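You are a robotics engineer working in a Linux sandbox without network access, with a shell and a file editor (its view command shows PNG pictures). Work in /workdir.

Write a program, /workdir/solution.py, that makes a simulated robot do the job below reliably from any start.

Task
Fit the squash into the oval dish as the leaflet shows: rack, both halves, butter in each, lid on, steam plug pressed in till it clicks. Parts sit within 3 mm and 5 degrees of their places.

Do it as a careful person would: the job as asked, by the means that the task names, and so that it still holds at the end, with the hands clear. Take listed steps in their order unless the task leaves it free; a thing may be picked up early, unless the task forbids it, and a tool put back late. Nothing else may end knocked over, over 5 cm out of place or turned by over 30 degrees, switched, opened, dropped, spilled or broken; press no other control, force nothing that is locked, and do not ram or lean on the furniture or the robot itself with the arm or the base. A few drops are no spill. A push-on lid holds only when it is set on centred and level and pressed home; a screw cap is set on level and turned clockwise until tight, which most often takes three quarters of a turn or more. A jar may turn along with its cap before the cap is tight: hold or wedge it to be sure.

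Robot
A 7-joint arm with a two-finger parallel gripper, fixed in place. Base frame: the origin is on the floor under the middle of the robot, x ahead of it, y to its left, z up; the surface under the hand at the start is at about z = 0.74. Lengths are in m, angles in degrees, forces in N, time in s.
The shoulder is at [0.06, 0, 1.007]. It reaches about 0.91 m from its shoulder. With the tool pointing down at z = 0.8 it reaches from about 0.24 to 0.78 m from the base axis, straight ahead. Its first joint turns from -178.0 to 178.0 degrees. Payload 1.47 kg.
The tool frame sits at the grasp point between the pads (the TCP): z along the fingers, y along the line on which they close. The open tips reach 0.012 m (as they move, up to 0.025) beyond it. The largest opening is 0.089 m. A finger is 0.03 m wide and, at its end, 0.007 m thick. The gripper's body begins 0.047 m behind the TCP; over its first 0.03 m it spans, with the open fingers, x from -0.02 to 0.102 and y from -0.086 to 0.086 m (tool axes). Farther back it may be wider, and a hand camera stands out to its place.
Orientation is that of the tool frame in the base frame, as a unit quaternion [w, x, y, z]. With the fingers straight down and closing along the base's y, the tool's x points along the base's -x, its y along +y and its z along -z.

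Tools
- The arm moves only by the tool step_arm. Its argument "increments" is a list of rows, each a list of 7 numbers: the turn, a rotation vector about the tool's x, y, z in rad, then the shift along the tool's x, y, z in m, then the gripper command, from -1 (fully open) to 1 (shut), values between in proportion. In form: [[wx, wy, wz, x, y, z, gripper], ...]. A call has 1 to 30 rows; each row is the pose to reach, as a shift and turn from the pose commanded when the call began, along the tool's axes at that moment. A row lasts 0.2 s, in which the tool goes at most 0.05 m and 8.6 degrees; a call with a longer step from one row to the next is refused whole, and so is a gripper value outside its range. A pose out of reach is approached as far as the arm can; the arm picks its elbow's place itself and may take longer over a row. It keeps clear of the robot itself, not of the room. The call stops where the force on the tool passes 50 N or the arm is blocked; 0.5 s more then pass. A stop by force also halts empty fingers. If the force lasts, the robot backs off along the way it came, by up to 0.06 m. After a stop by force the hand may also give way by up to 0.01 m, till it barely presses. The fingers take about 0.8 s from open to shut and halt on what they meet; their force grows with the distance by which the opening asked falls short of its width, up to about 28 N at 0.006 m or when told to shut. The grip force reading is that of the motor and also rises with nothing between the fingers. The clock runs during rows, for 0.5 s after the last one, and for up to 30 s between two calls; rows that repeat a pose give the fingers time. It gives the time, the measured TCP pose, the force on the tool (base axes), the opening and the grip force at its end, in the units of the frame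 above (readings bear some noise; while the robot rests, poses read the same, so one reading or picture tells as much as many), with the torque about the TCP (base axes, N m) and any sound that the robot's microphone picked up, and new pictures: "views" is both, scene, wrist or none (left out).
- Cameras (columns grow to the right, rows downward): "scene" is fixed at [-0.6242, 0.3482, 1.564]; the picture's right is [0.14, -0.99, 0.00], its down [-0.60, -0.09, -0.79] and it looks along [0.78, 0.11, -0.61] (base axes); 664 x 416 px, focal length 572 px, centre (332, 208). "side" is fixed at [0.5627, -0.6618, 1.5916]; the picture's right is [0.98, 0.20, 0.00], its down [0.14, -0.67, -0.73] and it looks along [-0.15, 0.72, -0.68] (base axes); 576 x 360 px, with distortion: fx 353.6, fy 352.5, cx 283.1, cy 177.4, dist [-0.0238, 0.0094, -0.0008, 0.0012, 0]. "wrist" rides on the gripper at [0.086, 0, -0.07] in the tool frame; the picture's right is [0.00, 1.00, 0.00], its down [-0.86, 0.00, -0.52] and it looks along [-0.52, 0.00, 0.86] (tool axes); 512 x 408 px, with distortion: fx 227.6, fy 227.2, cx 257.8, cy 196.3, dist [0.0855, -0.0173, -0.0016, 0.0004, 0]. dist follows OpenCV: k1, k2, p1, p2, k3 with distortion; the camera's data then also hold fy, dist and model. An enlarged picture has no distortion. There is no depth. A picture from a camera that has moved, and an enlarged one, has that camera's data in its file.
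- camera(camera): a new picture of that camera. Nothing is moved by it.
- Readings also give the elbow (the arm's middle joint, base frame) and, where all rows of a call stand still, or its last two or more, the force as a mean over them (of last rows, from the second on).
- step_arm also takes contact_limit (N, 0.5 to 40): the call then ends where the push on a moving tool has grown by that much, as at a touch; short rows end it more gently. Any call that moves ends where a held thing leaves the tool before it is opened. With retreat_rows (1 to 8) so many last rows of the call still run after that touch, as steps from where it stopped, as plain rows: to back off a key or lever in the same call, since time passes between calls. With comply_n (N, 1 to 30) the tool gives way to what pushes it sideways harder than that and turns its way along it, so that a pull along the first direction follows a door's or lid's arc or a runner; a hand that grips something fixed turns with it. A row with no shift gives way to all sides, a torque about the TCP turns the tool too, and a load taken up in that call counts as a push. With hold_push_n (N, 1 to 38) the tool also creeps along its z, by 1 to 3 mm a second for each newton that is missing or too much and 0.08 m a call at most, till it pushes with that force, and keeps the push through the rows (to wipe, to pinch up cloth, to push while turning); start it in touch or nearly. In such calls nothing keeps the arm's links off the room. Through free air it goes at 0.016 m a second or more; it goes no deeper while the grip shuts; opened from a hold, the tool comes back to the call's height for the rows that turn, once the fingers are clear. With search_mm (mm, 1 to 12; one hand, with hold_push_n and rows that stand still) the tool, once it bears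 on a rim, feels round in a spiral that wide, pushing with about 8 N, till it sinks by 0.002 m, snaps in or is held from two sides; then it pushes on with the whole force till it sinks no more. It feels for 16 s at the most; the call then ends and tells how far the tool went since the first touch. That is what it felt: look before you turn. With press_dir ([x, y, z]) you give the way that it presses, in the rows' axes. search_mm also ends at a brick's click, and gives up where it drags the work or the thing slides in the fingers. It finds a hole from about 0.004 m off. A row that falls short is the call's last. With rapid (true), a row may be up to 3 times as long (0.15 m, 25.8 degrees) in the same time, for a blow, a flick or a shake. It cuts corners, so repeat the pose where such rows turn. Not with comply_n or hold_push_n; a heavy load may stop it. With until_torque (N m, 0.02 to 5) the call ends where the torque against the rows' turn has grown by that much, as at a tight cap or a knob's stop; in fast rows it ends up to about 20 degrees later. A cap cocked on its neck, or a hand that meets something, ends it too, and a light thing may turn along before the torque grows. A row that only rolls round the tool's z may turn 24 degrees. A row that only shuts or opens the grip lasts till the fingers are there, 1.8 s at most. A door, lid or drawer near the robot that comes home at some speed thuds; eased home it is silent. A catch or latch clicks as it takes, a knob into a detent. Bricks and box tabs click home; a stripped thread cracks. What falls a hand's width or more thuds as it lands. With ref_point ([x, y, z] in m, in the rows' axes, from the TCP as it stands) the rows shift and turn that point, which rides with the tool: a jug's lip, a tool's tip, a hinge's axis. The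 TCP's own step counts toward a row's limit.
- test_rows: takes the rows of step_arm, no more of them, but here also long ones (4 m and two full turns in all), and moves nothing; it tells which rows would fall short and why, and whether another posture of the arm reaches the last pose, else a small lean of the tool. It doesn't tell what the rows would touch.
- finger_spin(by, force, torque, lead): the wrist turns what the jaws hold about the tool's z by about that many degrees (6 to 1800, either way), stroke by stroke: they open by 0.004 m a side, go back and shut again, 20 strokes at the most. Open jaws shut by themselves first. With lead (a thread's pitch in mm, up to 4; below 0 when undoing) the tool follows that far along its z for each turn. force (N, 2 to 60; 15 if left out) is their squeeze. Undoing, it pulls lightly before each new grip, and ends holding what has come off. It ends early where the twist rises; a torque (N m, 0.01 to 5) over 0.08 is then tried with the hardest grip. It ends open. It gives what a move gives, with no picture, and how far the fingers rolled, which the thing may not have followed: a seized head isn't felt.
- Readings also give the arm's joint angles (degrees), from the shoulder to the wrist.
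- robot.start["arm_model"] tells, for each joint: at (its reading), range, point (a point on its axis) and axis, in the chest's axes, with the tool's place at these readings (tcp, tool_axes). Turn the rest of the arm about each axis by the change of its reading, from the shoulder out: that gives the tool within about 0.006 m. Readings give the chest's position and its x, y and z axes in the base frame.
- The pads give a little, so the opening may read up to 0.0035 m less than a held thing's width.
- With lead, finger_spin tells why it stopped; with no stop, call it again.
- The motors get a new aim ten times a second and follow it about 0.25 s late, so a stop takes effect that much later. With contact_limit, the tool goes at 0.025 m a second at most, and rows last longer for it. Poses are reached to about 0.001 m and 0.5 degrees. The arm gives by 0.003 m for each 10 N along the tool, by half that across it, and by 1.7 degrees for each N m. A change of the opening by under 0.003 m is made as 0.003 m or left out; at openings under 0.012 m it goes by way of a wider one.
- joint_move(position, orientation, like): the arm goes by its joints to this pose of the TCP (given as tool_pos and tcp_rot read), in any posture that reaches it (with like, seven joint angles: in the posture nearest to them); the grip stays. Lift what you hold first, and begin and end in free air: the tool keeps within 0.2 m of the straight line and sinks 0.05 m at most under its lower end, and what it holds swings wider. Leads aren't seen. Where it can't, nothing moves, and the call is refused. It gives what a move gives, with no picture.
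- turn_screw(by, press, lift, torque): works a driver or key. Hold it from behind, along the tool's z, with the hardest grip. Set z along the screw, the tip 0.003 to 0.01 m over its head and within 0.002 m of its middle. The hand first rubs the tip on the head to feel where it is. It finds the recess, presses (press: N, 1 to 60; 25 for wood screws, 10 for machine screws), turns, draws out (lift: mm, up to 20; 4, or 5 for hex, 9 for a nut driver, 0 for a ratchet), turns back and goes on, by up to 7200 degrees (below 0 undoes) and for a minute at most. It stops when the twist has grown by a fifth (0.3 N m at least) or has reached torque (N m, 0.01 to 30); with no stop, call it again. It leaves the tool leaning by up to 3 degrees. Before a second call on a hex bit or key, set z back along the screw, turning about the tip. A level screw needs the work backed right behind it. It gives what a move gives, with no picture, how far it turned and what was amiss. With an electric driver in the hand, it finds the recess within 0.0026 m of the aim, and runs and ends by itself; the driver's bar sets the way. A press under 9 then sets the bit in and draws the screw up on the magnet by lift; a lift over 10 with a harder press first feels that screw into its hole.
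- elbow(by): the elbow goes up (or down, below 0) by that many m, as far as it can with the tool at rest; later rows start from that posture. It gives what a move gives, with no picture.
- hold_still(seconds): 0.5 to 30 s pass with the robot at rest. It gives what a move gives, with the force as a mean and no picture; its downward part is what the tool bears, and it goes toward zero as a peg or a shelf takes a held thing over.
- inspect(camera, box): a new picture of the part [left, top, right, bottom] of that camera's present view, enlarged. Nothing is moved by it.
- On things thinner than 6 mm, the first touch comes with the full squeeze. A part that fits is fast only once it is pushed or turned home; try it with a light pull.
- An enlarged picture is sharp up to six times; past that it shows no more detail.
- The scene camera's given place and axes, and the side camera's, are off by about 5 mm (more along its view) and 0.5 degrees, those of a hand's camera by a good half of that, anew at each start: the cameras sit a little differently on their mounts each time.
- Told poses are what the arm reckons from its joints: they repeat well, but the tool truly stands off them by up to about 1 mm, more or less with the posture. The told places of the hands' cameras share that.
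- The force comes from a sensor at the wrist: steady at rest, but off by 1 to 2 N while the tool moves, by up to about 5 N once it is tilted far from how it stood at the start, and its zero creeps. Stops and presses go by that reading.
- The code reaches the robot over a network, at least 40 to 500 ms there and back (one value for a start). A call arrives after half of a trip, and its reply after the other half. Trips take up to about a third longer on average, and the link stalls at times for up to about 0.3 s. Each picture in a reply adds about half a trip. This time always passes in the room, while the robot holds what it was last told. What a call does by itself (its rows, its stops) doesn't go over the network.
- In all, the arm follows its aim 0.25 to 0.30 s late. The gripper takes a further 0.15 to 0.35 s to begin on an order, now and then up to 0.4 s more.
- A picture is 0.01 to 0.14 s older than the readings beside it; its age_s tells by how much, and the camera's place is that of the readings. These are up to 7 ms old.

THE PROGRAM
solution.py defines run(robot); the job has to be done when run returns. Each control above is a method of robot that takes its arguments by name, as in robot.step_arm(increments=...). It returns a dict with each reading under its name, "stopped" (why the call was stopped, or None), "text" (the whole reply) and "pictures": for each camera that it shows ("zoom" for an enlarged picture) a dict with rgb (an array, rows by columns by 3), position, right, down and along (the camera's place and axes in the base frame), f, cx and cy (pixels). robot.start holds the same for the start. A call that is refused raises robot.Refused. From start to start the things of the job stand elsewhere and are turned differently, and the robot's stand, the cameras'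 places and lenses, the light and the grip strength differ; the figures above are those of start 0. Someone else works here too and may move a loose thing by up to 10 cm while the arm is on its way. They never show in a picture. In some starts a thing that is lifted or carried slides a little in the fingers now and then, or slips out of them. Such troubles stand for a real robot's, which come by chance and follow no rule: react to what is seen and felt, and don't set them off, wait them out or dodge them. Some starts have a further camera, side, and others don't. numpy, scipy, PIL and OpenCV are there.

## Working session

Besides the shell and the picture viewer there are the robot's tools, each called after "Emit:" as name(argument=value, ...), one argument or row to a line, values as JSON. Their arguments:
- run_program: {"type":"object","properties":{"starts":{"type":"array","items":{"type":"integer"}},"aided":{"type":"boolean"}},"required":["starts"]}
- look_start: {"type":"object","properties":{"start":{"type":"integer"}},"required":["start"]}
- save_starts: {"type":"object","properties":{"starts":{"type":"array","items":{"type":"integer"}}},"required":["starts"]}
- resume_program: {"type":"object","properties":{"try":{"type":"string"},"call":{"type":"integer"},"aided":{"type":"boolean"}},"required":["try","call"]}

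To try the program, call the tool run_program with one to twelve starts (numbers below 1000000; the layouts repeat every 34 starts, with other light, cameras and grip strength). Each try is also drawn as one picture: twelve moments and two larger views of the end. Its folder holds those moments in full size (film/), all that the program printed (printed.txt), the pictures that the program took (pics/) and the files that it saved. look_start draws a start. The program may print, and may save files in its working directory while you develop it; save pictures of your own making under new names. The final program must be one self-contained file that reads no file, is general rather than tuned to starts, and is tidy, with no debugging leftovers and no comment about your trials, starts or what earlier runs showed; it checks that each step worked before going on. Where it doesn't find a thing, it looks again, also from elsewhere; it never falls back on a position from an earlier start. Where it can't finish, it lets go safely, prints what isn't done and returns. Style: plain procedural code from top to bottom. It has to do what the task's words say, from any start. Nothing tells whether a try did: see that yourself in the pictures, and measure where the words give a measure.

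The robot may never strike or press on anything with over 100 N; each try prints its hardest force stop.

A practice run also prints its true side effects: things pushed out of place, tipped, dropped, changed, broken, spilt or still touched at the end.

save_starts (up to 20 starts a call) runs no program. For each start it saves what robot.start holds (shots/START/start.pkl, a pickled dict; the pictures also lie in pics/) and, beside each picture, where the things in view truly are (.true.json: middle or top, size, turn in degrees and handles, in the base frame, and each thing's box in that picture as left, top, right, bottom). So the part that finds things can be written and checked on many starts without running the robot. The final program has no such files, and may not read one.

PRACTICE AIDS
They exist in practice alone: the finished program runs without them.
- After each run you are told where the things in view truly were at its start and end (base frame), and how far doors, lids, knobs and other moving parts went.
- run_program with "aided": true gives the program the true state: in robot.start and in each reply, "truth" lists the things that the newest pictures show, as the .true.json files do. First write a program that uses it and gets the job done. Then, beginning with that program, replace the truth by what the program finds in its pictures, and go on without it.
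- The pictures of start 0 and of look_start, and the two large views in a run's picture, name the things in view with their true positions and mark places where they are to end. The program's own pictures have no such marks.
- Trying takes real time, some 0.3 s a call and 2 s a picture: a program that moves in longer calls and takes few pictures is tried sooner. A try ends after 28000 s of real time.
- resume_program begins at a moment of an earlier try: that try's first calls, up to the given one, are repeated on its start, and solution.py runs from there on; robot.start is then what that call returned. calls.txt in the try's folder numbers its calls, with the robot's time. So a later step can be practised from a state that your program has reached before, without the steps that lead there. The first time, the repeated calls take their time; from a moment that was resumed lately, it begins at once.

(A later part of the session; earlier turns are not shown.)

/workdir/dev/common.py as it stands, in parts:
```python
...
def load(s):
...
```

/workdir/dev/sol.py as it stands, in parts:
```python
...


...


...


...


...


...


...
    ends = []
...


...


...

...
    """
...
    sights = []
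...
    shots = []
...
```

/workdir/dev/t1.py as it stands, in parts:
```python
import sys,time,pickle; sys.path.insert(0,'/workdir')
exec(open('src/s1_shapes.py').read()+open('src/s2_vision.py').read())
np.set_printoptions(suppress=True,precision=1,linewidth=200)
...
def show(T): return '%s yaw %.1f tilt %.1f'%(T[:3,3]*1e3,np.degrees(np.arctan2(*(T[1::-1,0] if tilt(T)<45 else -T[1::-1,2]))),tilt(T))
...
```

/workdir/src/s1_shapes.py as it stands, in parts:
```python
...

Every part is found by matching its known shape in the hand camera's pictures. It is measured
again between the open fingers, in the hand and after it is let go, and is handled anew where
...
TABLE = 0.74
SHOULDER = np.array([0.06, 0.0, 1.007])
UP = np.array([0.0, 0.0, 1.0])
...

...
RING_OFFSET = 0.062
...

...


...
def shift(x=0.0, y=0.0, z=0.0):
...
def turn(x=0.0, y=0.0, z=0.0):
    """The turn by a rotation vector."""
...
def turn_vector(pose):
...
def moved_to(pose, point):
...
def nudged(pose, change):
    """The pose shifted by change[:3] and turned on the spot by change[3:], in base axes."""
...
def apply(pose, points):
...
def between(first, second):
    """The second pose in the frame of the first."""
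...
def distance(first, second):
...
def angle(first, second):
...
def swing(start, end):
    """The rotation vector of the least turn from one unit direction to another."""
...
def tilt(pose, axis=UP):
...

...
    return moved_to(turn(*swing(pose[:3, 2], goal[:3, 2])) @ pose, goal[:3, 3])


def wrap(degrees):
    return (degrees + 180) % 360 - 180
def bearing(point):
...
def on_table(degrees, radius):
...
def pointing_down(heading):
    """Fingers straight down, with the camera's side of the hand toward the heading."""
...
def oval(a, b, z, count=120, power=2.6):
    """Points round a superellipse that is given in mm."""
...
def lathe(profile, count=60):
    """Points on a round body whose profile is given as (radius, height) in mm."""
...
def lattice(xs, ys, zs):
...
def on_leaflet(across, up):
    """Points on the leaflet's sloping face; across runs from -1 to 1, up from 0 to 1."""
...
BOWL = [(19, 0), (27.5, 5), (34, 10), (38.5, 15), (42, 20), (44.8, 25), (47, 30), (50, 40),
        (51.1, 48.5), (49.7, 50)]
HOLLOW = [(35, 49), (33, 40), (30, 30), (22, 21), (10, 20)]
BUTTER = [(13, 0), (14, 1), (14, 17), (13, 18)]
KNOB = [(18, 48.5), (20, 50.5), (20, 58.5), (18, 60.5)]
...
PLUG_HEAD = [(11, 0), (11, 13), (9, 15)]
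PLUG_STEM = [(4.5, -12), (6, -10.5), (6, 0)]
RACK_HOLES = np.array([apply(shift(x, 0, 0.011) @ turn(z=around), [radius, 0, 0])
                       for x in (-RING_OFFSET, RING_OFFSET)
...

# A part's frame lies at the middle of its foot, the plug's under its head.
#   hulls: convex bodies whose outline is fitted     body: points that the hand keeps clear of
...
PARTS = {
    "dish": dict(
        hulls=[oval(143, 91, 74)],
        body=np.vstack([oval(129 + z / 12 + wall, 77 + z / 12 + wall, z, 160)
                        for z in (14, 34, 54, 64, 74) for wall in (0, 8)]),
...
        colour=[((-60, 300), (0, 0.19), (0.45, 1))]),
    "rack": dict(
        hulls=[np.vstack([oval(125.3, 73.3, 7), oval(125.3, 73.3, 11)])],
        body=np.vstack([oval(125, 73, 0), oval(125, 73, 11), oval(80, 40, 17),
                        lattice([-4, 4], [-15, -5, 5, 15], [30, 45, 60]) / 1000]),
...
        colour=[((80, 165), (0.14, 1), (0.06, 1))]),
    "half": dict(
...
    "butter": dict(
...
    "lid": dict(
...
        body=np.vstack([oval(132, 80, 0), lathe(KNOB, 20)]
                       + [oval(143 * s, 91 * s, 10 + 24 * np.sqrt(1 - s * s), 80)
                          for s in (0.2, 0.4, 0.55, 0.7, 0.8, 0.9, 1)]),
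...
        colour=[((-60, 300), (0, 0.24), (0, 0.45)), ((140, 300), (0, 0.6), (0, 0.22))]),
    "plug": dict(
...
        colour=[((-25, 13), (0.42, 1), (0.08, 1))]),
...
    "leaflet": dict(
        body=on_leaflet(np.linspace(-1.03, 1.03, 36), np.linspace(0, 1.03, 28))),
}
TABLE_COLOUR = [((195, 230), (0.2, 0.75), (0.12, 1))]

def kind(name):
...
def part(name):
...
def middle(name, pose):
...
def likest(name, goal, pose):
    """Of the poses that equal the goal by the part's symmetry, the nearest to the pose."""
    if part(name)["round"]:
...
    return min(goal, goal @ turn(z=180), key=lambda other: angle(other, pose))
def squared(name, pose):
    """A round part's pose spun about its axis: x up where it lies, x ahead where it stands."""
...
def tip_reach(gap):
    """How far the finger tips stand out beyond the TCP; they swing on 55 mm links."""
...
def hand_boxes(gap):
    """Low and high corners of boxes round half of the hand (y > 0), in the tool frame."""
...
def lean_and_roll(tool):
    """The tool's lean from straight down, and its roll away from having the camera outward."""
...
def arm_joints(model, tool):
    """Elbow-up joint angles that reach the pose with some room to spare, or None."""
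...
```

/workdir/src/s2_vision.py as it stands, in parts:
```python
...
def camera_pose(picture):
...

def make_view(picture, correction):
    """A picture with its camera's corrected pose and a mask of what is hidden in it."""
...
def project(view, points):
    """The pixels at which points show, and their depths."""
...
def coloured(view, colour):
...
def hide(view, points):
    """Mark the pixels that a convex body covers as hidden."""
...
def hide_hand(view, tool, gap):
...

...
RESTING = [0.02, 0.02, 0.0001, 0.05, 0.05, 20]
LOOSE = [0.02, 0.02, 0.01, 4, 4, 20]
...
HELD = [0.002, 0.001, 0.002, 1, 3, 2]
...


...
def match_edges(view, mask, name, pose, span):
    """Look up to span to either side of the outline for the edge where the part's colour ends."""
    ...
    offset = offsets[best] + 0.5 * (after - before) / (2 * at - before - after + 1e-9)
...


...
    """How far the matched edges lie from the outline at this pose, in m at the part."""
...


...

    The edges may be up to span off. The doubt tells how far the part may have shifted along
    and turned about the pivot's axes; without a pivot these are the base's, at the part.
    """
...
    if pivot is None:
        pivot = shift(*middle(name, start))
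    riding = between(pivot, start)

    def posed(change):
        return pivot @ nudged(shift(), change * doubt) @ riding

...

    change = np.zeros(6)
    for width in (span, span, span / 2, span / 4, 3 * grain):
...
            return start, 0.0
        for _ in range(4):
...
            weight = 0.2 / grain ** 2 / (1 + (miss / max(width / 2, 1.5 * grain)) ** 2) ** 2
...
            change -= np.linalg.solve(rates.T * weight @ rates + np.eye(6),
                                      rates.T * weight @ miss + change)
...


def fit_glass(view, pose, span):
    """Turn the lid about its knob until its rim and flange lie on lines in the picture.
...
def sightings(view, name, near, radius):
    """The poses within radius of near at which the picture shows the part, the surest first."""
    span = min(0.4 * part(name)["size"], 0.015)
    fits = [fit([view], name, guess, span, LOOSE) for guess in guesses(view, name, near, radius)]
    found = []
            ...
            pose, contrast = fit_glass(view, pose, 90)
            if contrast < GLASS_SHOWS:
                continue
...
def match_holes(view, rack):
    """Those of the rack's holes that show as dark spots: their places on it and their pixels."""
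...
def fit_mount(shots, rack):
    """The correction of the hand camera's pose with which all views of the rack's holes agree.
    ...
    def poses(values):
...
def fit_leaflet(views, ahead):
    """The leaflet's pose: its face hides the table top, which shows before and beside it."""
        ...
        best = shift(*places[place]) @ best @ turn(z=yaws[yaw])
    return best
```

```bash
cd /workdir && python3 - <<'EOF'
s=open('src/s2_vision.py').read()
a=s.index('def fit(view'); b=s.index('def fit_glass')
s=s[:a]+'''def fit(views, name, start, span, doubt, pivot=None):
    """Fit the part's outline to the pictures; gives the pose and the least share that fits.

    The edges may be up to span off. The doubt tells how far the part may have shifted along
    and turned about the pivot's axes; without a pivot these are the base's, at the part.
    """
    masks = [coloured(view, part(name)["colour"] + part(name).get("shine", [])) for view in views]
    grain = max([0.0003] + [0.4 * distance(view["pose"], start) / view["f"] for view in views])
    if pivot is None:
        pivot = shift(*middle(name, start))
    riding = between(pivot, start)

    def posed(change):
        return pivot @ nudged(shift(), change * doubt) @ riding

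    def misses(change):
        return np.concatenate([edge_misses(edges, posed(change)) for edges in matches])

    change = np.zeros(6)
    for width in (span, span, span / 2, span / 4, 3 * grain):
        matches = [match_edges(view, mask, name, posed(change), max(width, 3 * grain))
                   for view, mask in zip(views, masks)]
        if min(len(edges["points"]) for edges in matches) < 12:
            return start, 0.0
        for _ in range(4):
            miss = misses(change)
            rates = np.column_stack([misses(change + step) - miss for step in np.eye(6) / 1000])
            rates *= 1000
            weight = 0.2 / grain ** 2 / (1 + (miss / max(width / 2, 1.5 * grain)) ** 2) ** 2
            weight *= min(1, (3 * grain / width) ** 2)
            change -= np.linalg.solve(rates.T * weight @ rates + np.eye(6),
                                      rates.T * weight @ miss + change)
    pose = posed(change)
    share = min((abs(edge_misses(edges, pose)) < 2.5 * grain) @ edges["worth"] for edges in matches)
    if name not in ("dish", "rack"):
        pose = tipped_like(pose, start)
    return pose, share


'''+s[b:]
s=s.replace('''    return dict(points=points[rows], normals=normals[rows], own=inner[rows, best] > 0.4,
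                pixels=pixels[rows] + offset[:, None] * normals[rows],
                expected=max(visible.sum(), 0.3 * len(points)))''','''    worth = np.where(inner[rows, best] > 0.4, 1, 0.6) / max(visible.sum(), 0.3 * len(points))
    return dict(view=view, points=points[rows], normals=normals[rows], worth=worth,
                pixels=pixels[rows] + offset[:, None] * normals[rows])''')
s=s.replace('''def edge_misses(view, edges, pose):
    """How far the matched edges lie from the outline at this pose, in m at the part."""
    pixels, depth = project(view, apply(pose, edges["points"]))
    return ((pixels - edges["pixels"]) * edges["normals"]).sum(1) * depth / view["f"]''','''def edge_misses(edges, pose):
    """How far the matched edges lie from the outline at this pose, in m at the part."""
    pixels, depth = project(edges["view"], apply(pose, edges["points"]))
    return ((pixels - edges["pixels"]) * edges["normals"]).sum(1) * depth / edges["view"]["f"]''')
s=s.replace('fit(view, name, guess, span, LOOSE)','fit([view], name, guess, span, LOOSE)')
open('src/s2_vision.py','w').write(s)
s=open('src/s1_shapes.py').read()
s=s.replace("from scipy.spatial import cKDTree\n","")
s=s.replace('''def wrap(''','''def tipped_like(goal, pose):
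    """The pose brought to the goal's place and z axis, without any spin about that axis."""
    return moved_to(turn(*swing(pose[:3, 2], goal[:3, 2])) @ pose, goal[:3, 3])


def wrap(''')
s=s.replace('''    if part(name)["round"]:
        return moved_to(turn(*swing(pose[:3, 2], goal[:3, 2])) @ pose, goal[:3, 3])''','''    if part(name)["round"]:
        return tipped_like(goal, pose)''')
s=s.replace('''PLUG_HEAD =''','''NECK = [(12, 35), (12, 48.5)]
STAND = [(20, 0), (20, 13), (19, 14)]
PLUG_HEAD =''',1)
s=s.replace('''hulls=[lathe(KNOB)], level=0.055, size=0.021, round=False, rests=[shift()],''','''hulls=[lathe(KNOB), lathe(NECK)], level=0.055, size=0.021, round=False, rests=[shift()],''')
s=s.replace('''colour=[((27, 70), (0.36, 1), (0.16, 1))]),''','''colour=[((27, 70), (0.36, 1), (0.16, 1))], shine=[((27, 70), (0.08, 1), (0.8, 1))]),''')
s=s.replace('''colour=[((43, 85), (0.07, 0.46), (0.25, 1))]),''','''colour=[((43, 85), (0.07, 0.46), (0.25, 1))], shine=[((-60, 300), (0, 0.1), (0.8, 1))]),''')
s=s.replace('''    "leaflet": dict(''','''    "stand": dict(
        hulls=[lathe(STAND)], level=0.01, size=0.02, round=True, rests=[shift()],
        body=lathe(STAND + [(10, 14)], 30), colour=[((15, 50), (0.25, 0.8), (0.2, 1))]),
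    "leaflet": dict(''')
open('src/s1_shapes.py','w').write(s)
EOF
cat > src/s3_motion.py <<'EOF'
# ---------------------------------------------------------------- room for the hand

def obstacles(job, but=None):
    """Points on all the things whose places are known."""
    return np.vstack([UP * TABLE] + [apply(pose, part(name)["body"])
                                     for name, pose in job["places"].items() if name != but])


def clearance(tool, gap, points):
    """The least distance between the hand and the points."""
    local = apply(np.linalg.inv(tool), points)
    local[:, 1] = abs(local[:, 1])
    return min(np.linalg.norm(local - np.clip(local, *box), axis=1).min()
               for box in hand_boxes(gap))


def lowest_point(tool, gap):
    corners = np.vstack([lattice(*box.T) for box in hand_boxes(gap)])
    return apply(tool, np.vstack([corners, corners * [1, -1, 1]]))[:, 2].min()


def awkwardness(job, tool, gap, points):
    """How cramped the pose is for the hand and the arm; infinite where it can't be had."""
    if lowest_point(tool, gap) < TABLE + 0.001:
        return np.inf
    room = min(clearance(shift(z=height) @ tool, gap, points) for height in (0.004, 0.03))
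    joints = arm_joints(job["model"], tool) if room > 0.002 else None
    if joints is None:
        return np.inf
    return 0.015 / room + (joints[6] / 90) ** 2 + (joints[4] / 90) ** 2


def raised(job, tool):
    """The pose lifted until the hand and what it holds pass over the parts on the table."""
    lowest = lowest_point(tool, min(job["gap"], job["opening"]))
    if job["held"]:
        lowest = min(lowest, apply(tool @ job["in hand"], part(job["held"])["body"])[:, 2].min())
    tops = [apply(pose, part(name)["body"])[:, 2].max() for name, pose in job["places"].items()
            if name not in ("leaflet", job["held"])]
    return shift(z=max(0, max(tops + [TABLE + 0.074]) + 0.016 - lowest)) @ tool


# ---------------------------------------------------------------- moving

def take_readings(job, reply):
    w, x, y, z = reply["tcp_rot"]
    tool = shift(*reply["tool_pos"])
    tool[:3, :3] = Rotation.from_quat([x, y, z, w]).as_matrix()
    job.update(tool=tool, gap=reply["finger_gap"], force=np.array(reply["force"]))
    job["heard"] += str(reply.get("heard") or "")


def follow(job, poses, **limits):
    """Send the tool through the poses; False where it was stopped or fell short."""
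    for first in range(0, len(poses), 24):
        batch = poses[first:first + 24]
        steps = [between(job["tool"], pose) for pose in batch]
        rows = [[*np.radians(turn_vector(step)), *step[:3, 3], 1 - 2 * job["opening"] / WIDE_OPEN]
                for step in steps]
        reply = job["robot"].step_arm(increments=np.array(rows).tolist(), views="none", **limits)
        take_readings(job, reply)
        if (reply["stopped"] or distance(job["tool"], batch[-1]) > 0.008
                or angle(job["tool"], batch[-1]) > 2):
            return False
    return True


def line(start, end, step):
    """Poses along a straight line; the hand rolls the way that its last joint allows."""
    ends = []
    for tool in (start, end):
        lean, roll = lean_and_roll(tool)
        ends.append(np.array([*tool[:3, 3], *lean, bearing(tool[:3, 3]) + roll]))
    turning = np.linalg.norm(ends[1][3:6] - ends[0][3:6]) + abs(ends[1][6] - ends[0][6])
    count = int(max(distance(start, end) / step, turning / 6)) + 1
    return [shift(*values[:3]) @ turn(*values[3:6]) @ pointing_down(values[6])
            for values in np.linspace(*ends, count + 1)[1:]]


def slide(job, tool, step=0.005, limit=5):
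    """Go straight to the pose, gently; False at a touch."""
    return follow(job, line(job["tool"], tool, step) + [tool], contact_limit=limit)


def rise(job):
    above = raised(job, job["tool"])
    return distance(above, job["tool"]) < 0.002 or follow(job, line(job["tool"], above, 0.012))


def travel(job, tool):
    """Go up, then over everything to the pose, or to the lowest free place above it."""
    if not rise(job):
        return False
    end = raised(job, tool)
    if distance(end, job["tool"]) < 0.001 and angle(end, job["tool"]) < 0.5:
        return True
    return follow(job, [raised(job, pose) for pose in line(job["tool"], end, 0.025)] + [end])


def set_opening(job, opening):
    if opening != job["opening"]:
        job["opening"] = opening
        follow(job, [job["tool"]] * 3)


def take_posture(job):
    """Rise over the leaflet, then bring the elbow up and the camera to the hand's far side."""
    follow(job, line(job["tool"], shift(z=max(0, 1.1 - job["tool"][2, 3])) @ job["tool"], 0.025))
    tool = shift(*on_table(job["ahead"], 0.42)) @ shift(z=0.36) @ pointing_down(job["ahead"])
    x, y, z, w = Rotation.from_matrix(tool[:3, :3]).as_quat().tolist()
    try:
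        take_readings(job, job["robot"].joint_move(
            position=tool[:3, 3].tolist(), orientation=[w, x, y, z],
            like=arm_joints(job["model"], tool).tolist()))
    except job["robot"].Refused:
        travel(job, tool)


# ---------------------------------------------------------------- looking

def look(job, at=None):
    """A view from the hand camera; where points are given, it is enlarged round them."""
    lens = dict(job["lens"], pose=job["tool"] @ job["camera"] @ job["correction"])
    box = None
    if at is not None:
        pixels = project(lens, at)[0]
        half = np.maximum(0.5 * np.ptp(pixels, axis=0) + 16, [50, 40])
        centre = (pixels.min(0) + pixels.max(0)) / 2
        box = np.clip([centre - half, centre + half], 0, lens["rgb"].shape[1::-1]).astype(int)
    if box is None or min(box[1] - box[0]) < 50 or max(box[1] - box[0]) > 300:
        picture = job["robot"].camera(camera="wrist")["pictures"]["wrist"]
    else:
        picture = job["robot"].inspect(camera="wrist", box=box.ravel().tolist())["pictures"]["zoom"]
    view = make_view(picture, job["correction"])
    hide_hand(view, job["tool"], job["gap"])
    return view


def look_at(job, name, pose):
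    return look(job, apply(pose, np.vstack(part(name)["hulls"])))


def go_to_see(job, point, away, roll=0, lean=25):
    """Bring the open hand's camera over the point, or as nearly over it as the arm can."""
    sight = job["camera"][:3, 3] + away * turn(y=-25)[:3, 2]
    points = obstacles(job)
    for leaning in sorted(range(-25, 66, 10), key=lambda other: abs(other - lean)):
        tool = raised(job, shift(*point) @ turn(z=bearing(point)) @ turn(y=-leaning)
                      @ pointing_down(roll) @ shift(*-sight))
        if awkwardness(job, tool, WIDE_OPEN, points) < 4:
            rise(job)
            set_opening(job, WIDE_OPEN)
            return travel(job, tool)
    return False


def place_for(job, name):
    """Where the part belongs; butter goes halfway toward the middle of its half."""
    goal = job["places"]["dish"] @ shift(*PLACES[name])
    if kind(name) == "butter":
        half = job["places"].get(name.replace("butter", "half"), goal)
        goal[:2, 3] += np.clip((half - goal)[:2, 3] / 2, -0.0015, 0.0015)
    return goal


def in_dish(job, pose):
    x, y, _ = between(job["places"]["dish"], pose)[:3, 3]
    return np.hypot(x / 0.14, y / 0.09) < 1


def measure(views, name, pose, span):
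    """Fit the part freely, then as resting on the nearest level that it can have, if one is near.

    Gives the pose and the share of the outline that fits.
    """
    pose, share = fit(views, name, pose, span, LOOSE)
    eye, centre = views[0]["pose"][:3, 3], middle(name, pose)
    rest = min(part(name)["rests"], key=lambda other: abs(tilt(other) - tilt(pose)))
    axis = pose[:3, 2] * [1, 1, 0] if 10 < tilt(rest) < 170 else rest[:3, 2]
    resting = turn(*swing(pose[:3, 2], axis / np.linalg.norm(axis))) @ pose
    levels = TABLE + np.array(part(name)["floors"]) + middle(name, rest)[2]
    level = levels[abs(levels - centre[2]).argmin()]
    slack = 0.0025 if len(views) > 1 else 0.002 + 0.06 * np.linalg.norm(centre - eye)
    if abs(level - centre[2]) > slack or angle(resting, pose) > 8:
        return pose, share
    centre = eye + (centre - eye) * (level - eye[2]) / (centre[2] - eye[2])
    resting = shift(*(centre - middle(name, resting))) @ resting
    resting, resting_share = fit(views, name, resting, 0.002, RESTING)
    return (resting, resting_share) if resting_share > share - 0.2 else (pose, share)


def notice(job, view, name, near, radius):
    """Note the part's place where the picture shows it within radius of near."""
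    view = dict(view, hidden=view["hidden"].copy())
    if "leaflet" in job["places"]:
        hide(view, apply(job["places"]["leaflet"], on_leaflet([-1, 1], [0.04, 1])))
    taken = [pose for other, pose in job["places"].items()
             if other != name and (kind(other) == kind(name) or name == "stand")]
    for floor in part(name)["floors"]:
        for pose in sightings(view, name, np.append(near[:2], TABLE + floor), radius):
            if (TABLE - 0.04 < pose[2, 3] < TABLE + 0.17
                    and all(np.linalg.norm((pose - other)[:2, 3]) > 1.4 * part(name)["size"]
                            for other in taken)):
                job["places"][name] = measure([view], name, pose, 0.003)[0]
                return True
    return False


def survey(job, names):
    """Look over the table from more and more places until these parts are found."""
    sights = []
    for side, radius, away, roll in LOOKOUTS:
        point = on_table(job["ahead"] + side, radius)
        if not go_to_see(job, point, away, roll):
            continue
        sights.append((look(job), point))
        if "leaflet" not in job["places"]:
            if len(sights) < 3:
                continue
            job["places"]["leaflet"] = fit_leaflet([view for view, _ in sights], job["ahead"])
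        for name in names:
            for view, point in sights:
                if name not in job["places"]:
                    notice(job, view, name, point, 0.8 * away)
        sights = []
        if all(name in job["places"] for name in names if name != "stand"):
            return True
    return False


def locate(job, name):
    """Measure the part from above, and search for it if it is gone; gives the view, or None."""
    places = job["places"]
    for _ in range(4):
        if name not in places and not survey(job, [name]):
            return None
        last = places[name]
        over_dish = name == "dish" or in_dish(job, last)
        point = middle("dish", places["dish"]) if over_dish else middle(name, last)
        go_to_see(job, point, 0.26)
        view = look_at(job, name, last)
        pose, share = measure([view], name, last, 0.005)
        if share > FITS and name == "lid" and not over_dish:
            pose, contrast = fit_glass(look(job), pose, 90)
            share *= contrast > GLASS_SHOWS
        if share > FITS:
            places[name] = pose
            return view
        if not notice(job, look(job), name, point, 0.2):
            del places[name]
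    return None


def calibrate(job):
    """Find how the hand camera really sits, from views of the rack's holes."""
    shots = []
    for roll, lean, away in [(70, 5, 0.2), (0, 45, 0.17), (-70, 5, 0.2), (0, 5, 0.26)] * 3:
        last = job["places"]["rack"]
        if not go_to_see(job, middle("rack", last), away, roll, lean):
            continue
        view = look(job)
        if not notice(job, view, "rack", last[:3, 3], 0.13):
            if locate(job, "rack") is None:
                return False
            shots = []
            continue
        rack = job["places"]["rack"] = likest("rack", job["places"]["rack"], last)
        if distance(rack, last) > 0.02:
            shots = []
        holes, spots = match_holes(view, fit([view], "rack", rack, 0.003, LOOSE)[0])
        if len(holes) >= 10:
            shots = shots[-3:] + [(view, holes, spots)]
        if len(shots) == 4:
            correction, rack, miss = fit_mount(shots, tipped_like(shift(*rack[:2, 3], TABLE), rack))
            if miss < 0.4:
                job["correction"], job["places"]["rack"] = correction, rack
                return True
    return False


EOF
cat > src/s4_job.py <<'EOF'
# ---------------------------------------------------------------- ways to hold the parts

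def grip(gaps, point, depth, heading, pitch, roll=0, cost=0.0):
    """A way to hold a part: the finger tips reach depth beyond the point (both in mm).

    The gaps (mm) are those on the way in, asked for when gripping, expected then and to let go.
    """
    wide, shut, width, loose = np.array(gaps) / 1000
    tool = (shift(*np.array(point) / 1000) @ pointing_down(heading) @ turn(y=pitch) @ turn(x=roll)
            @ shift(z=depth / 1000 - tip_reach(width)))
    return dict(tool=tool, wide=wide, shut=shut, width=width, loose=loose, cost=cost)


# The rack is held by its fin, a half by its wall, the lid by its knob, and butter only lightly.
# The plug is taken across its head as it lies, so the hand is nearly level when it goes in.
GRIPS = {
    "rack": [grip(gaps, (0, 0, 45), 15, heading + flip, pitch, cost=cost + abs(pitch) / 15)
             for gaps, heading, cost in (((36, 0, 8, 26), 90, 0), ((56, 0, 29, 46), 0, 4))
             for flip in (0, 180) for pitch in range(-45, 46, 15)],
    "half": [grip((40, 8, 18, 30), (0, 40 * side, 42), 8, 0, pitch, -10 * side, abs(pitch) / 8)
             for side in (-1, 1) for pitch in (0, 20)],
    "butter": [grip((40, 24.5, 27, 32), (0, 0, 10.5), 0, 0, 0)],
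    "lid": [grip((60, 0, 39, 56), (0, 0, 54.5), 10, heading, pitch, cost=pitch / 14)
            for heading in range(0, 360, 15) for pitch in (0, 14, 28, 42)],
    "plug": [grip((32, 0, 22, 34), (0, 0, 11), 6.5, 180, 82)],
}
# These serve to lay the plug down anew, and to stand up butter that lies on its side.
TURNING_GRIPS = {
    "butter": [grip((40, 24.5, 27, 40), (0, 0, 3), -4, 0, pitch) for pitch in (-45, 45)],
    "plug": [grip((30, 0, 22, 34), (0, 0, height), 6.5 - abs(lean) / 9, 0, side * (90 + lean),
                  cost=abs(lean) / 15 + abs(height - 6) / 5)
             for side in (-1, 1) for lean in (-18, 0, 18) for height in (-2, 6, 14)]
    + [grip((35, 0, 27, 38), (0, 0, 1.5), 5, 0, 0, roll, 2) for roll in (-90, 90)]
    + [grip((32, 0, 22, 34), (0, 0, -3), 8, 0, pitch, cost=3) for pitch in (-135, 135)],
}


def easiest(job, name, pose, way, gap, points):
    """The least awkward of the tool poses that hold the part in this way, with its cost."""
    spins = range(0, 360, 15 if part(name)["round"] else 180)
    tools = [squared(name, pose) @ turn(z=spin) @ way["tool"] for spin in spins]
    return min(((awkwardness(job, tool, gap, points), tool) for tool in tools),
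               key=lambda option: option[0])


def plan_move(job, name, start, goal, grips):
    """The best grip that takes the part from start to goal, with both tool poses; or None."""
    points = obstacles(job, but=name)
    least, plan = np.inf, None
    for way in sorted(grips, key=lambda other: other["cost"]):
        if way["cost"] >= least:
            break
        take_cost, take = easiest(job, name, start, way, way["wide"], points)
        if way["cost"] + take_cost >= least:
            continue
        put_cost, put = easiest(job, name, goal, way, way["loose"], points)
        if way["cost"] + take_cost + put_cost < least:
            least, plan = way["cost"] + take_cost + put_cost, dict(way, take=take, put=put)
    return plan


# ---------------------------------------------------------------- taking and putting

def take(job, name, plan, overview):
    """Grip the part, checking on the way down that it is still there; True once it is held."""
    pose, tool = job["places"][name], plan["take"]
    job["opening"] = plan["wide"]
    if not travel(job, tool):
        return False
    for height in (0.035, 0):
        arrived = slide(job, shift(z=height) @ tool, limit=4)
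        seen, share = measure([overview, look_at(job, name, pose)], name, pose, 0.003)
        if not arrived or share < FITS or distance(seen, pose) > 0.012:
            return False
        pose, tool = seen, seen @ between(pose, tool)
    if distance(tool, job["tool"]) > 0.0012 and not slide(job, tool, 0.002, 4):
        return False
    set_opening(job, plan["shut"])
    seen, share = fit([look_at(job, name, pose)], name, pose, 0.002, GRIPPED)
    if abs(job["gap"] - plan["width"]) > 0.004 or share < FITS:
        set_opening(job, plan["wide"])
        return False
    job["places"][name] = seen
    job.update({"held": name, "in hand": between(job["tool"], seen), "grip": plan})
    return True


def check_hold(job):
    """Measure the part in the hand, since it may slide; False where it has slipped out."""
    name, tool = job["held"], job["tool"]
    expected = tool @ job["in hand"]
    if job["gap"] > job["grip"]["width"] - 0.005:
        view = look_at(job, name, expected)
        pivot = tool @ shift(z=0.015)
        for slides in ([[0, 0, 0]], lattice([-0.005, 0, 0.005], [0, 0.005, 0.01], [-10, 0, 10])):
            starts = [pivot @ shift(x, 0, z) @ turn(y=swung) @ between(pivot, expected)
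                      for x, z, swung in slides]
            seen, share = max((fit([view], name, start, 0.0025, HELD, pivot) for start in starts),
                              key=lambda result: result[1] - 10 * distance(result[0], expected))
            if share > 0.8:
                break
        if share > FITS:
            if distance(seen, expected) > 0.0015 or angle(seen, expected) > 2:
                job["in hand"] = between(tool, seen)
            return True
    let_go(job)
    return False


def let_go(job):
    job["places"][job["held"]] = job["tool"] @ job["in hand"]
    job["held"] = None
    set_opening(job, job["grip"]["loose"])
    rise(job)


def tool_for(job, goal):
    """The tool pose that brings the held part to the goal."""
    planned = job["grip"]["put"] @ job["in hand"]
    return likest(job["held"], goal, planned) @ np.linalg.inv(job["in hand"])


def carry(job, goal):
    """Bring the held part over the goal; False where it is lost or doesn't get there."""
    if not rise(job) and not check_hold(job):
        return False
    if not check_hold(job):
        return False
    arrived = travel(job, tool_for(job, goal))
    return check_hold(job) and arrived


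def set_down(job, goal):
    """Lower the held part to the goal; False where it is lost or meets something too early."""
    arrived = slide(job, shift(z=0.012) @ tool_for(job, goal), limit=4)
    if not check_hold(job) or not arrived:
        return False
    tool = tool_for(job, goal)
    if distance(shift(z=0.012) @ tool, job["tool"]) > 0.0015:
        slide(job, shift(z=0.012) @ tool, 0.002, 4)
    for _ in range(2):
        slide(job, shift(z=-0.001) @ tool, 0.001, 2.5)
        if job["tool"][2, 3] < tool[2, 3] + 0.0025:
            return True
    return False


def target_stayed(job):
    """Whether what the held part goes into still shows at its place."""
    name = "lid" if job["held"] == "plug" else "dish"
    pose = job["places"][name]
    view = look_at(job, name, pose)
    hide(view, apply(job["tool"] @ job["in hand"], np.vstack(part(job["held"])["hulls"])))
    seen, share = fit([view], name, pose, 0.003, RESTING)
    return share > 0.35 and distance(seen, pose) < 0.004


def move_part(job, name, plan, goal, overview):
    """Take the part to the goal; where that is blocked or gone, put it back where it was."""
    if not take(job, name, plan, overview):
        return False
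    arrived = (carry(job, goal) and (not in_dish(job, goal) or target_stayed(job))
               and set_down(job, goal))
    if job["held"] and not arrived:
        put_back(job)
    if job["held"]:
        let_go(job)
    return arrived


def put_back(job):
    job["grip"]["put"] = job["grip"]["take"]
    origin = job["places"][job["held"]]
    if carry(job, origin):
        set_down(job, origin)


def lay_ready(job, name, goal, overview):
    """Put the part down anew on the table, so that it can be taken to the goal from there."""
    pose, rest = job["places"][name], part(name)["rests"][0]
    spots = job["free spots"] if in_dish(job, pose) else [pose[:3, 3]] + job["free spots"]
    for drop in (0, 0.007):
        for spot in spots:
            for side in (0, 50, -50):
                ready = shift(*spot[:2], TABLE) @ turn(z=bearing(spot) + 180 + side) @ rest
                if plan_move(job, name, ready, goal, GRIPS[kind(name)]) is None:
                    continue
                ready = shift(z=drop) @ ready
                plan = plan_move(job, name, pose, ready, TURNING_GRIPS.get(kind(name), []))
                if plan:
                    move_part(job, name, plan, ready, overview)
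                    return True
    return False


# ---------------------------------------------------------------- the job

def check_dish(job):
    """Measure the dish anew; what is in it has gone along with it."""
    places = job["places"]
    last = places["dish"]
    inside = {name: between(last, pose) for name, pose in places.items()
              if name in PLACES and in_dish(job, pose)}
    if locate(job, "dish") is None:
        return False
    places["dish"] = likest("dish", places["dish"], last)
    places.update({name: places["dish"] @ pose for name, pose in inside.items()})
    return True


def in_place(job, name, tolerance):
    pose = job["places"][name]
    goal = likest(name, place_for(job, name), pose)
    return distance(pose, goal) < tolerance and angle(pose, goal) < 3.5


def fit_part(job, name, tolerance):
    """Bring the part to its place and see it there; False where that can't be done."""
    placings = 0
    for attempt in range(ATTEMPTS + 1):
        if attempt and not check_dish(job):
            return False
        overview = locate(job, name)
        if overview is None:
            return False
        if in_place(job, name, tolerance if placings < 2 else FAIR):
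            return True
        if attempt == ATTEMPTS:
            return False
        pose = job["places"][name]
        goal = shift(z=PLUG_DROP * (name == "plug")) @ place_for(job, name)
        plan = plan_move(job, name, pose, goal, GRIPS[kind(name)])
        if plan is None:
            if not lay_ready(job, name, goal, overview):
                return False
        elif move_part(job, name, plan, goal, overview):
            placings += 1
            job["places"][name] = likest(name, place_for(job, name), job["places"][name])
            if kind(name) in ("rack", "half", "lid") and not in_dish(job, pose):
                job["free spots"].insert(0, pose[:3, 3])


def press_plug(job):
    """Press on the plug's head with shut fingers; True once it has clicked.

    The hand gives way to side forces, so that the lid isn't pushed along.
    """
    way = grip((0, 0, 0, 0), (0, 0, 15), 0, 0, 0)
    _, tool = easiest(job, "plug", job["places"]["plug"], way, 0, obstacles(job, but="plug"))
    job["opening"] = 0
    if not travel(job, tool) or not slide(job, shift(z=0.008) @ tool):
        return False
    job["heard"], unloaded, pressed = "", job["force"], np.zeros(3)
    slide(job, shift(z=-0.002) @ tool, 0.001, 3)
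    for _ in range(24):
        push = job["force"] - unloaded
        if clicked(job) or push[2] > 42:
            break
        step = np.append(np.clip(0.0005 * push[:2], -0.002, 0.002), -0.002)
        pressed += step
        if not follow(job, [shift(*step) @ job["tool"]] * 3):
            break
    follow(job, line(job["tool"], shift(*-pressed) @ job["tool"], 0.005))
    rise(job)
    return clicked(job)


def clicked(job):
    return "snap" in job["heard"] or "click" in job["heard"]


def assemble(job):
    """Do the steps in their order; gives what went wrong, or None."""
    take_posture(job)
    survey(job, ["dish", *PLACES, "stand"])
    for name in ("dish", "rack"):
        if name not in job["places"]:
            return f"the {name} was not found"
    if not calibrate(job):
        return "the hand camera could not be checked on the rack"
    if not check_dish(job):
        return "the dish was not found"
    for name in PLACES:
        if name == "lid":
            for earlier in list(job["done"]):
                if not fit_part(job, earlier, FAIR):
                    job["done"].remove(earlier)
                    return f"{earlier} has left its place"
        if not fit_part(job, name, FAIR if name in ("lid", "plug") else CLOSE):
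            return f"{name} could not be brought to its place"
        job["done"].append(name)
    for _ in range(3):
        has_clicked = press_plug(job)
        if locate(job, "plug") is None or not in_place(job, "plug", 2 * FAIR):
            return "the plug has left its place"
        if has_clicked:
            job["done"].append("click")
            return None
    return "the plug did not click"


def run(robot):
    pictures = robot.start["pictures"]
    scene = camera_pose(pictures["scene"])
    table_middle = scene[:3, 3] + scene[:3, 2] * (TABLE - scene[2, 3]) / scene[2, 2]
    job = {"robot": robot, "model": robot.start["arm_model"], "ahead": bearing(table_middle),
           "lens": pictures["wrist"], "correction": shift(), "opening": WIDE_OPEN, "heard": "",
           "places": {}, "free spots": [], "held": None, "done": []}
    take_readings(job, robot.start)
    job["camera"] = between(job["tool"], camera_pose(pictures["wrist"]))
    try:
        trouble = assemble(job)
    except robot.Refused as refusal:
        trouble = f"a call was refused: {refusal}"
    if job["held"]:
        slide(job, shift(z=TABLE - job["tool"][2, 3]) @ job["tool"], 0.002, 3)
        let_go(job)
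    follow(job, line(job["tool"], shift(z=0.05) @ raised(job, job["tool"]), 0.02))
    if trouble:
        undone = [step for step in [*PLACES, "click"] if step not in job["done"]]
        print(f"Not done: {', '.join(undone)} ({trouble}).")
    else:
        print("Done: rack, halves, butter and lid are in place, and the plug has clicked.")
EOF
python3 - <<'EOF'
s=open('/workdir/src/s1_shapes.py').read()
s=s.replace('''UP = np.array([0.0, 0.0, 1.0])
''','''UP = np.array([0.0, 0.0, 1.0])
WIDE_OPEN = 0.089

# The parts in the leaflet's order, and where each belongs in the dish's frame.
RING_OFFSET = 0.062
PLACES = {"rack": (0, 0, 0.006),
          "half 1": (RING_OFFSET, 0, 0.018), "half 2": (-RING_OFFSET, 0, 0.018),
          "butter 1": (RING_OFFSET, 0, 0.038), "butter 2": (-RING_OFFSET, 0, 0.038),
          "lid": (0, 0, 0.067), "plug": (0, 0, 0.128)}
PLUG_DROP = 0.0065              # the plug is let go this high, with its stem in the hole
CLOSE, FAIR = 0.0018, 0.0027    # how near its place a part should be seen, and has to be
ATTEMPTS = 8

# Where the table is searched from: bearing off its middle, radius, distance and the hand's roll.
LOOKOUTS = ([(side, 0.58, 0.42, 0) for side in (32, 0, -32)]
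            + [(side, 0.36, 0.3, 0) for side in (-55, -20, 15, 50)]
            + [(side, 0.7, 0.33, 0) for side in (60, 36, 12, -12, -36, -60)]
            + [(side, 0.5, 0.36, roll) for roll in (60, -60) for side in (-roll / 2, 0, roll / 2)])
''')
s=s.replace("RING_OFFSET = 0.062\nRACK_HOLES","RACK_HOLES")
a=s.index("# A part's frame"); b=s.index('TABLE_COLOUR =')
s=s[:a]+'''# A part's frame lies at the middle of its foot, the plug's under its head.
#   hulls: convex bodies whose outline is fitted     body: points that the hand keeps clear of
#   colour, shine: hue, saturation and value ranges  level: the height of its widest outline
#   size: half its length     rests: the ways it can lie     floors: the heights it can lie at
PARTS = {
    "dish": dict(
        hulls=[oval(143, 91, 74)],
        body=np.vstack([oval(129 + z / 12 + wall, 77 + z / 12 + wall, z, 160)
                        for z in (14, 34, 54, 64, 74) for wall in (0, 8)]),
        level=0.074, size=0.143, round=False, rests=[shift()], floors=[0],
        colour=[((-60, 300), (0, 0.19), (0.45, 1))]),
    "rack": dict(
        hulls=[np.vstack([oval(125.3, 73.3, 7), oval(125.3, 73.3, 11)])],
        body=np.vstack([oval(125, 73, 0), oval(125, 73, 11), oval(80, 40, 17),
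                        lattice([-4, 4], [-15, -5, 5, 15], [30, 45, 60]) / 1000]),
        level=0.011, size=0.125, round=False, rests=[shift()], floors=[0, 0.006],
        colour=[((80, 165), (0.14, 1), (0.06, 1))]),
    "half": dict(
        hulls=[lathe(BOWL)], body=lathe(BOWL[::2] + HOLLOW, 40),
        level=0.046, size=0.051, round=True, rests=[shift()], floors=[0, 0.018],
        colour=[((27, 70), (0.36, 1), (0.16, 1))], shine=[((27, 70), (0.08, 1), (0.8, 1))]),
    "butter": dict(
        hulls=[lathe(BUTTER)], body=lathe(BUTTER, 16), level=0.009, size=0.015, round=True,
        rests=[shift(), shift(z=0.014) @ turn(y=-90)], floors=[0.004, 0, 0.038],
        colour=[((43, 85), (0.07, 0.46), (0.25, 1))], shine=[((-60, 300), (0, 0.1), (0.8, 1))]),
    "lid": dict(
        hulls=[lathe(KNOB), lathe(NECK)],
        body=np.vstack([oval(132, 80, 0), lathe(KNOB, 20)]
                       + [oval(143 * s, 91 * s, 10 + 24 * np.sqrt(1 - s * s), 80)
                          for s in (0.2, 0.4, 0.55, 0.7, 0.8, 0.9, 1)]),
        level=0.055, size=0.021, round=False, rests=[shift()], floors=[0, 0.067],
        colour=[((-60, 300), (0, 0.24), (0, 0.45)), ((140, 300), (0, 0.6), (0, 0.22))]),
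    "plug": dict(
        hulls=[lathe(PLUG_HEAD), lathe(PLUG_STEM)], body=lathe(PLUG_HEAD + PLUG_STEM, 12),
        level=0.003, size=0.015, round=True, floors=[0, 0.128],
        rests=[shift(z=0.011) @ turn(y=-90), shift(z=0.015) @ turn(y=180), shift()],
        colour=[((-25, 13), (0.42, 1), (0.08, 1))]),
    "stand": dict(
        hulls=[lathe(STAND)], body=lathe(STAND + [(10, 14)], 30),
        level=0.01, size=0.02, round=True, rests=[shift()], floors=[0],
        colour=[((15, 50), (0.25, 0.8), (0.2, 1))]),
    "leaflet": dict(
        body=on_leaflet(np.linspace(-1.03, 1.03, 36), np.linspace(0, 1.03, 28))),
}
'''+s[b:]
open('/workdir/src/s1_shapes.py','w').write(s)
s=open('/workdir/src/s2_vision.py').read()
s=s.replace('''RESTING = [0.02, 0.02, 0.0001, 0.05, 0.05, 20]
LOOSE = [0.02, 0.02, 0.01, 4, 4, 20]
HELD = [0.002, 0.001, 0.002, 1, 3, 2]
''','''# How far a part may be from where it is expected: three shifts and three turns.
RESTING = [0.02, 0.02, 0.0001, 0.05, 0.05, 20]
LOOSE = [0.02, 0.02, 0.01, 4, 4, 20]
GRIPPED = [0.001, 0.001, 0.0001, 0.3, 0.3, 2]
HELD = [0.002, 0.001, 0.002, 1, 3, 2]
FITS = 0.55                     # the share of an outline that has to lie on edges
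GLASS_SHOWS = 2.0               # how much the lid's true turn has to stand out
''')
s=s.replace("contrast < 1.3","contrast < GLASS_SHOWS").replace("    return best, scores.max()","    return best")
open('/workdir/src/s2_vision.py','w').write(s)
EOF
cat > src/x_log.py <<'EOF'


# ================= dev-only logging (not part of the final program)
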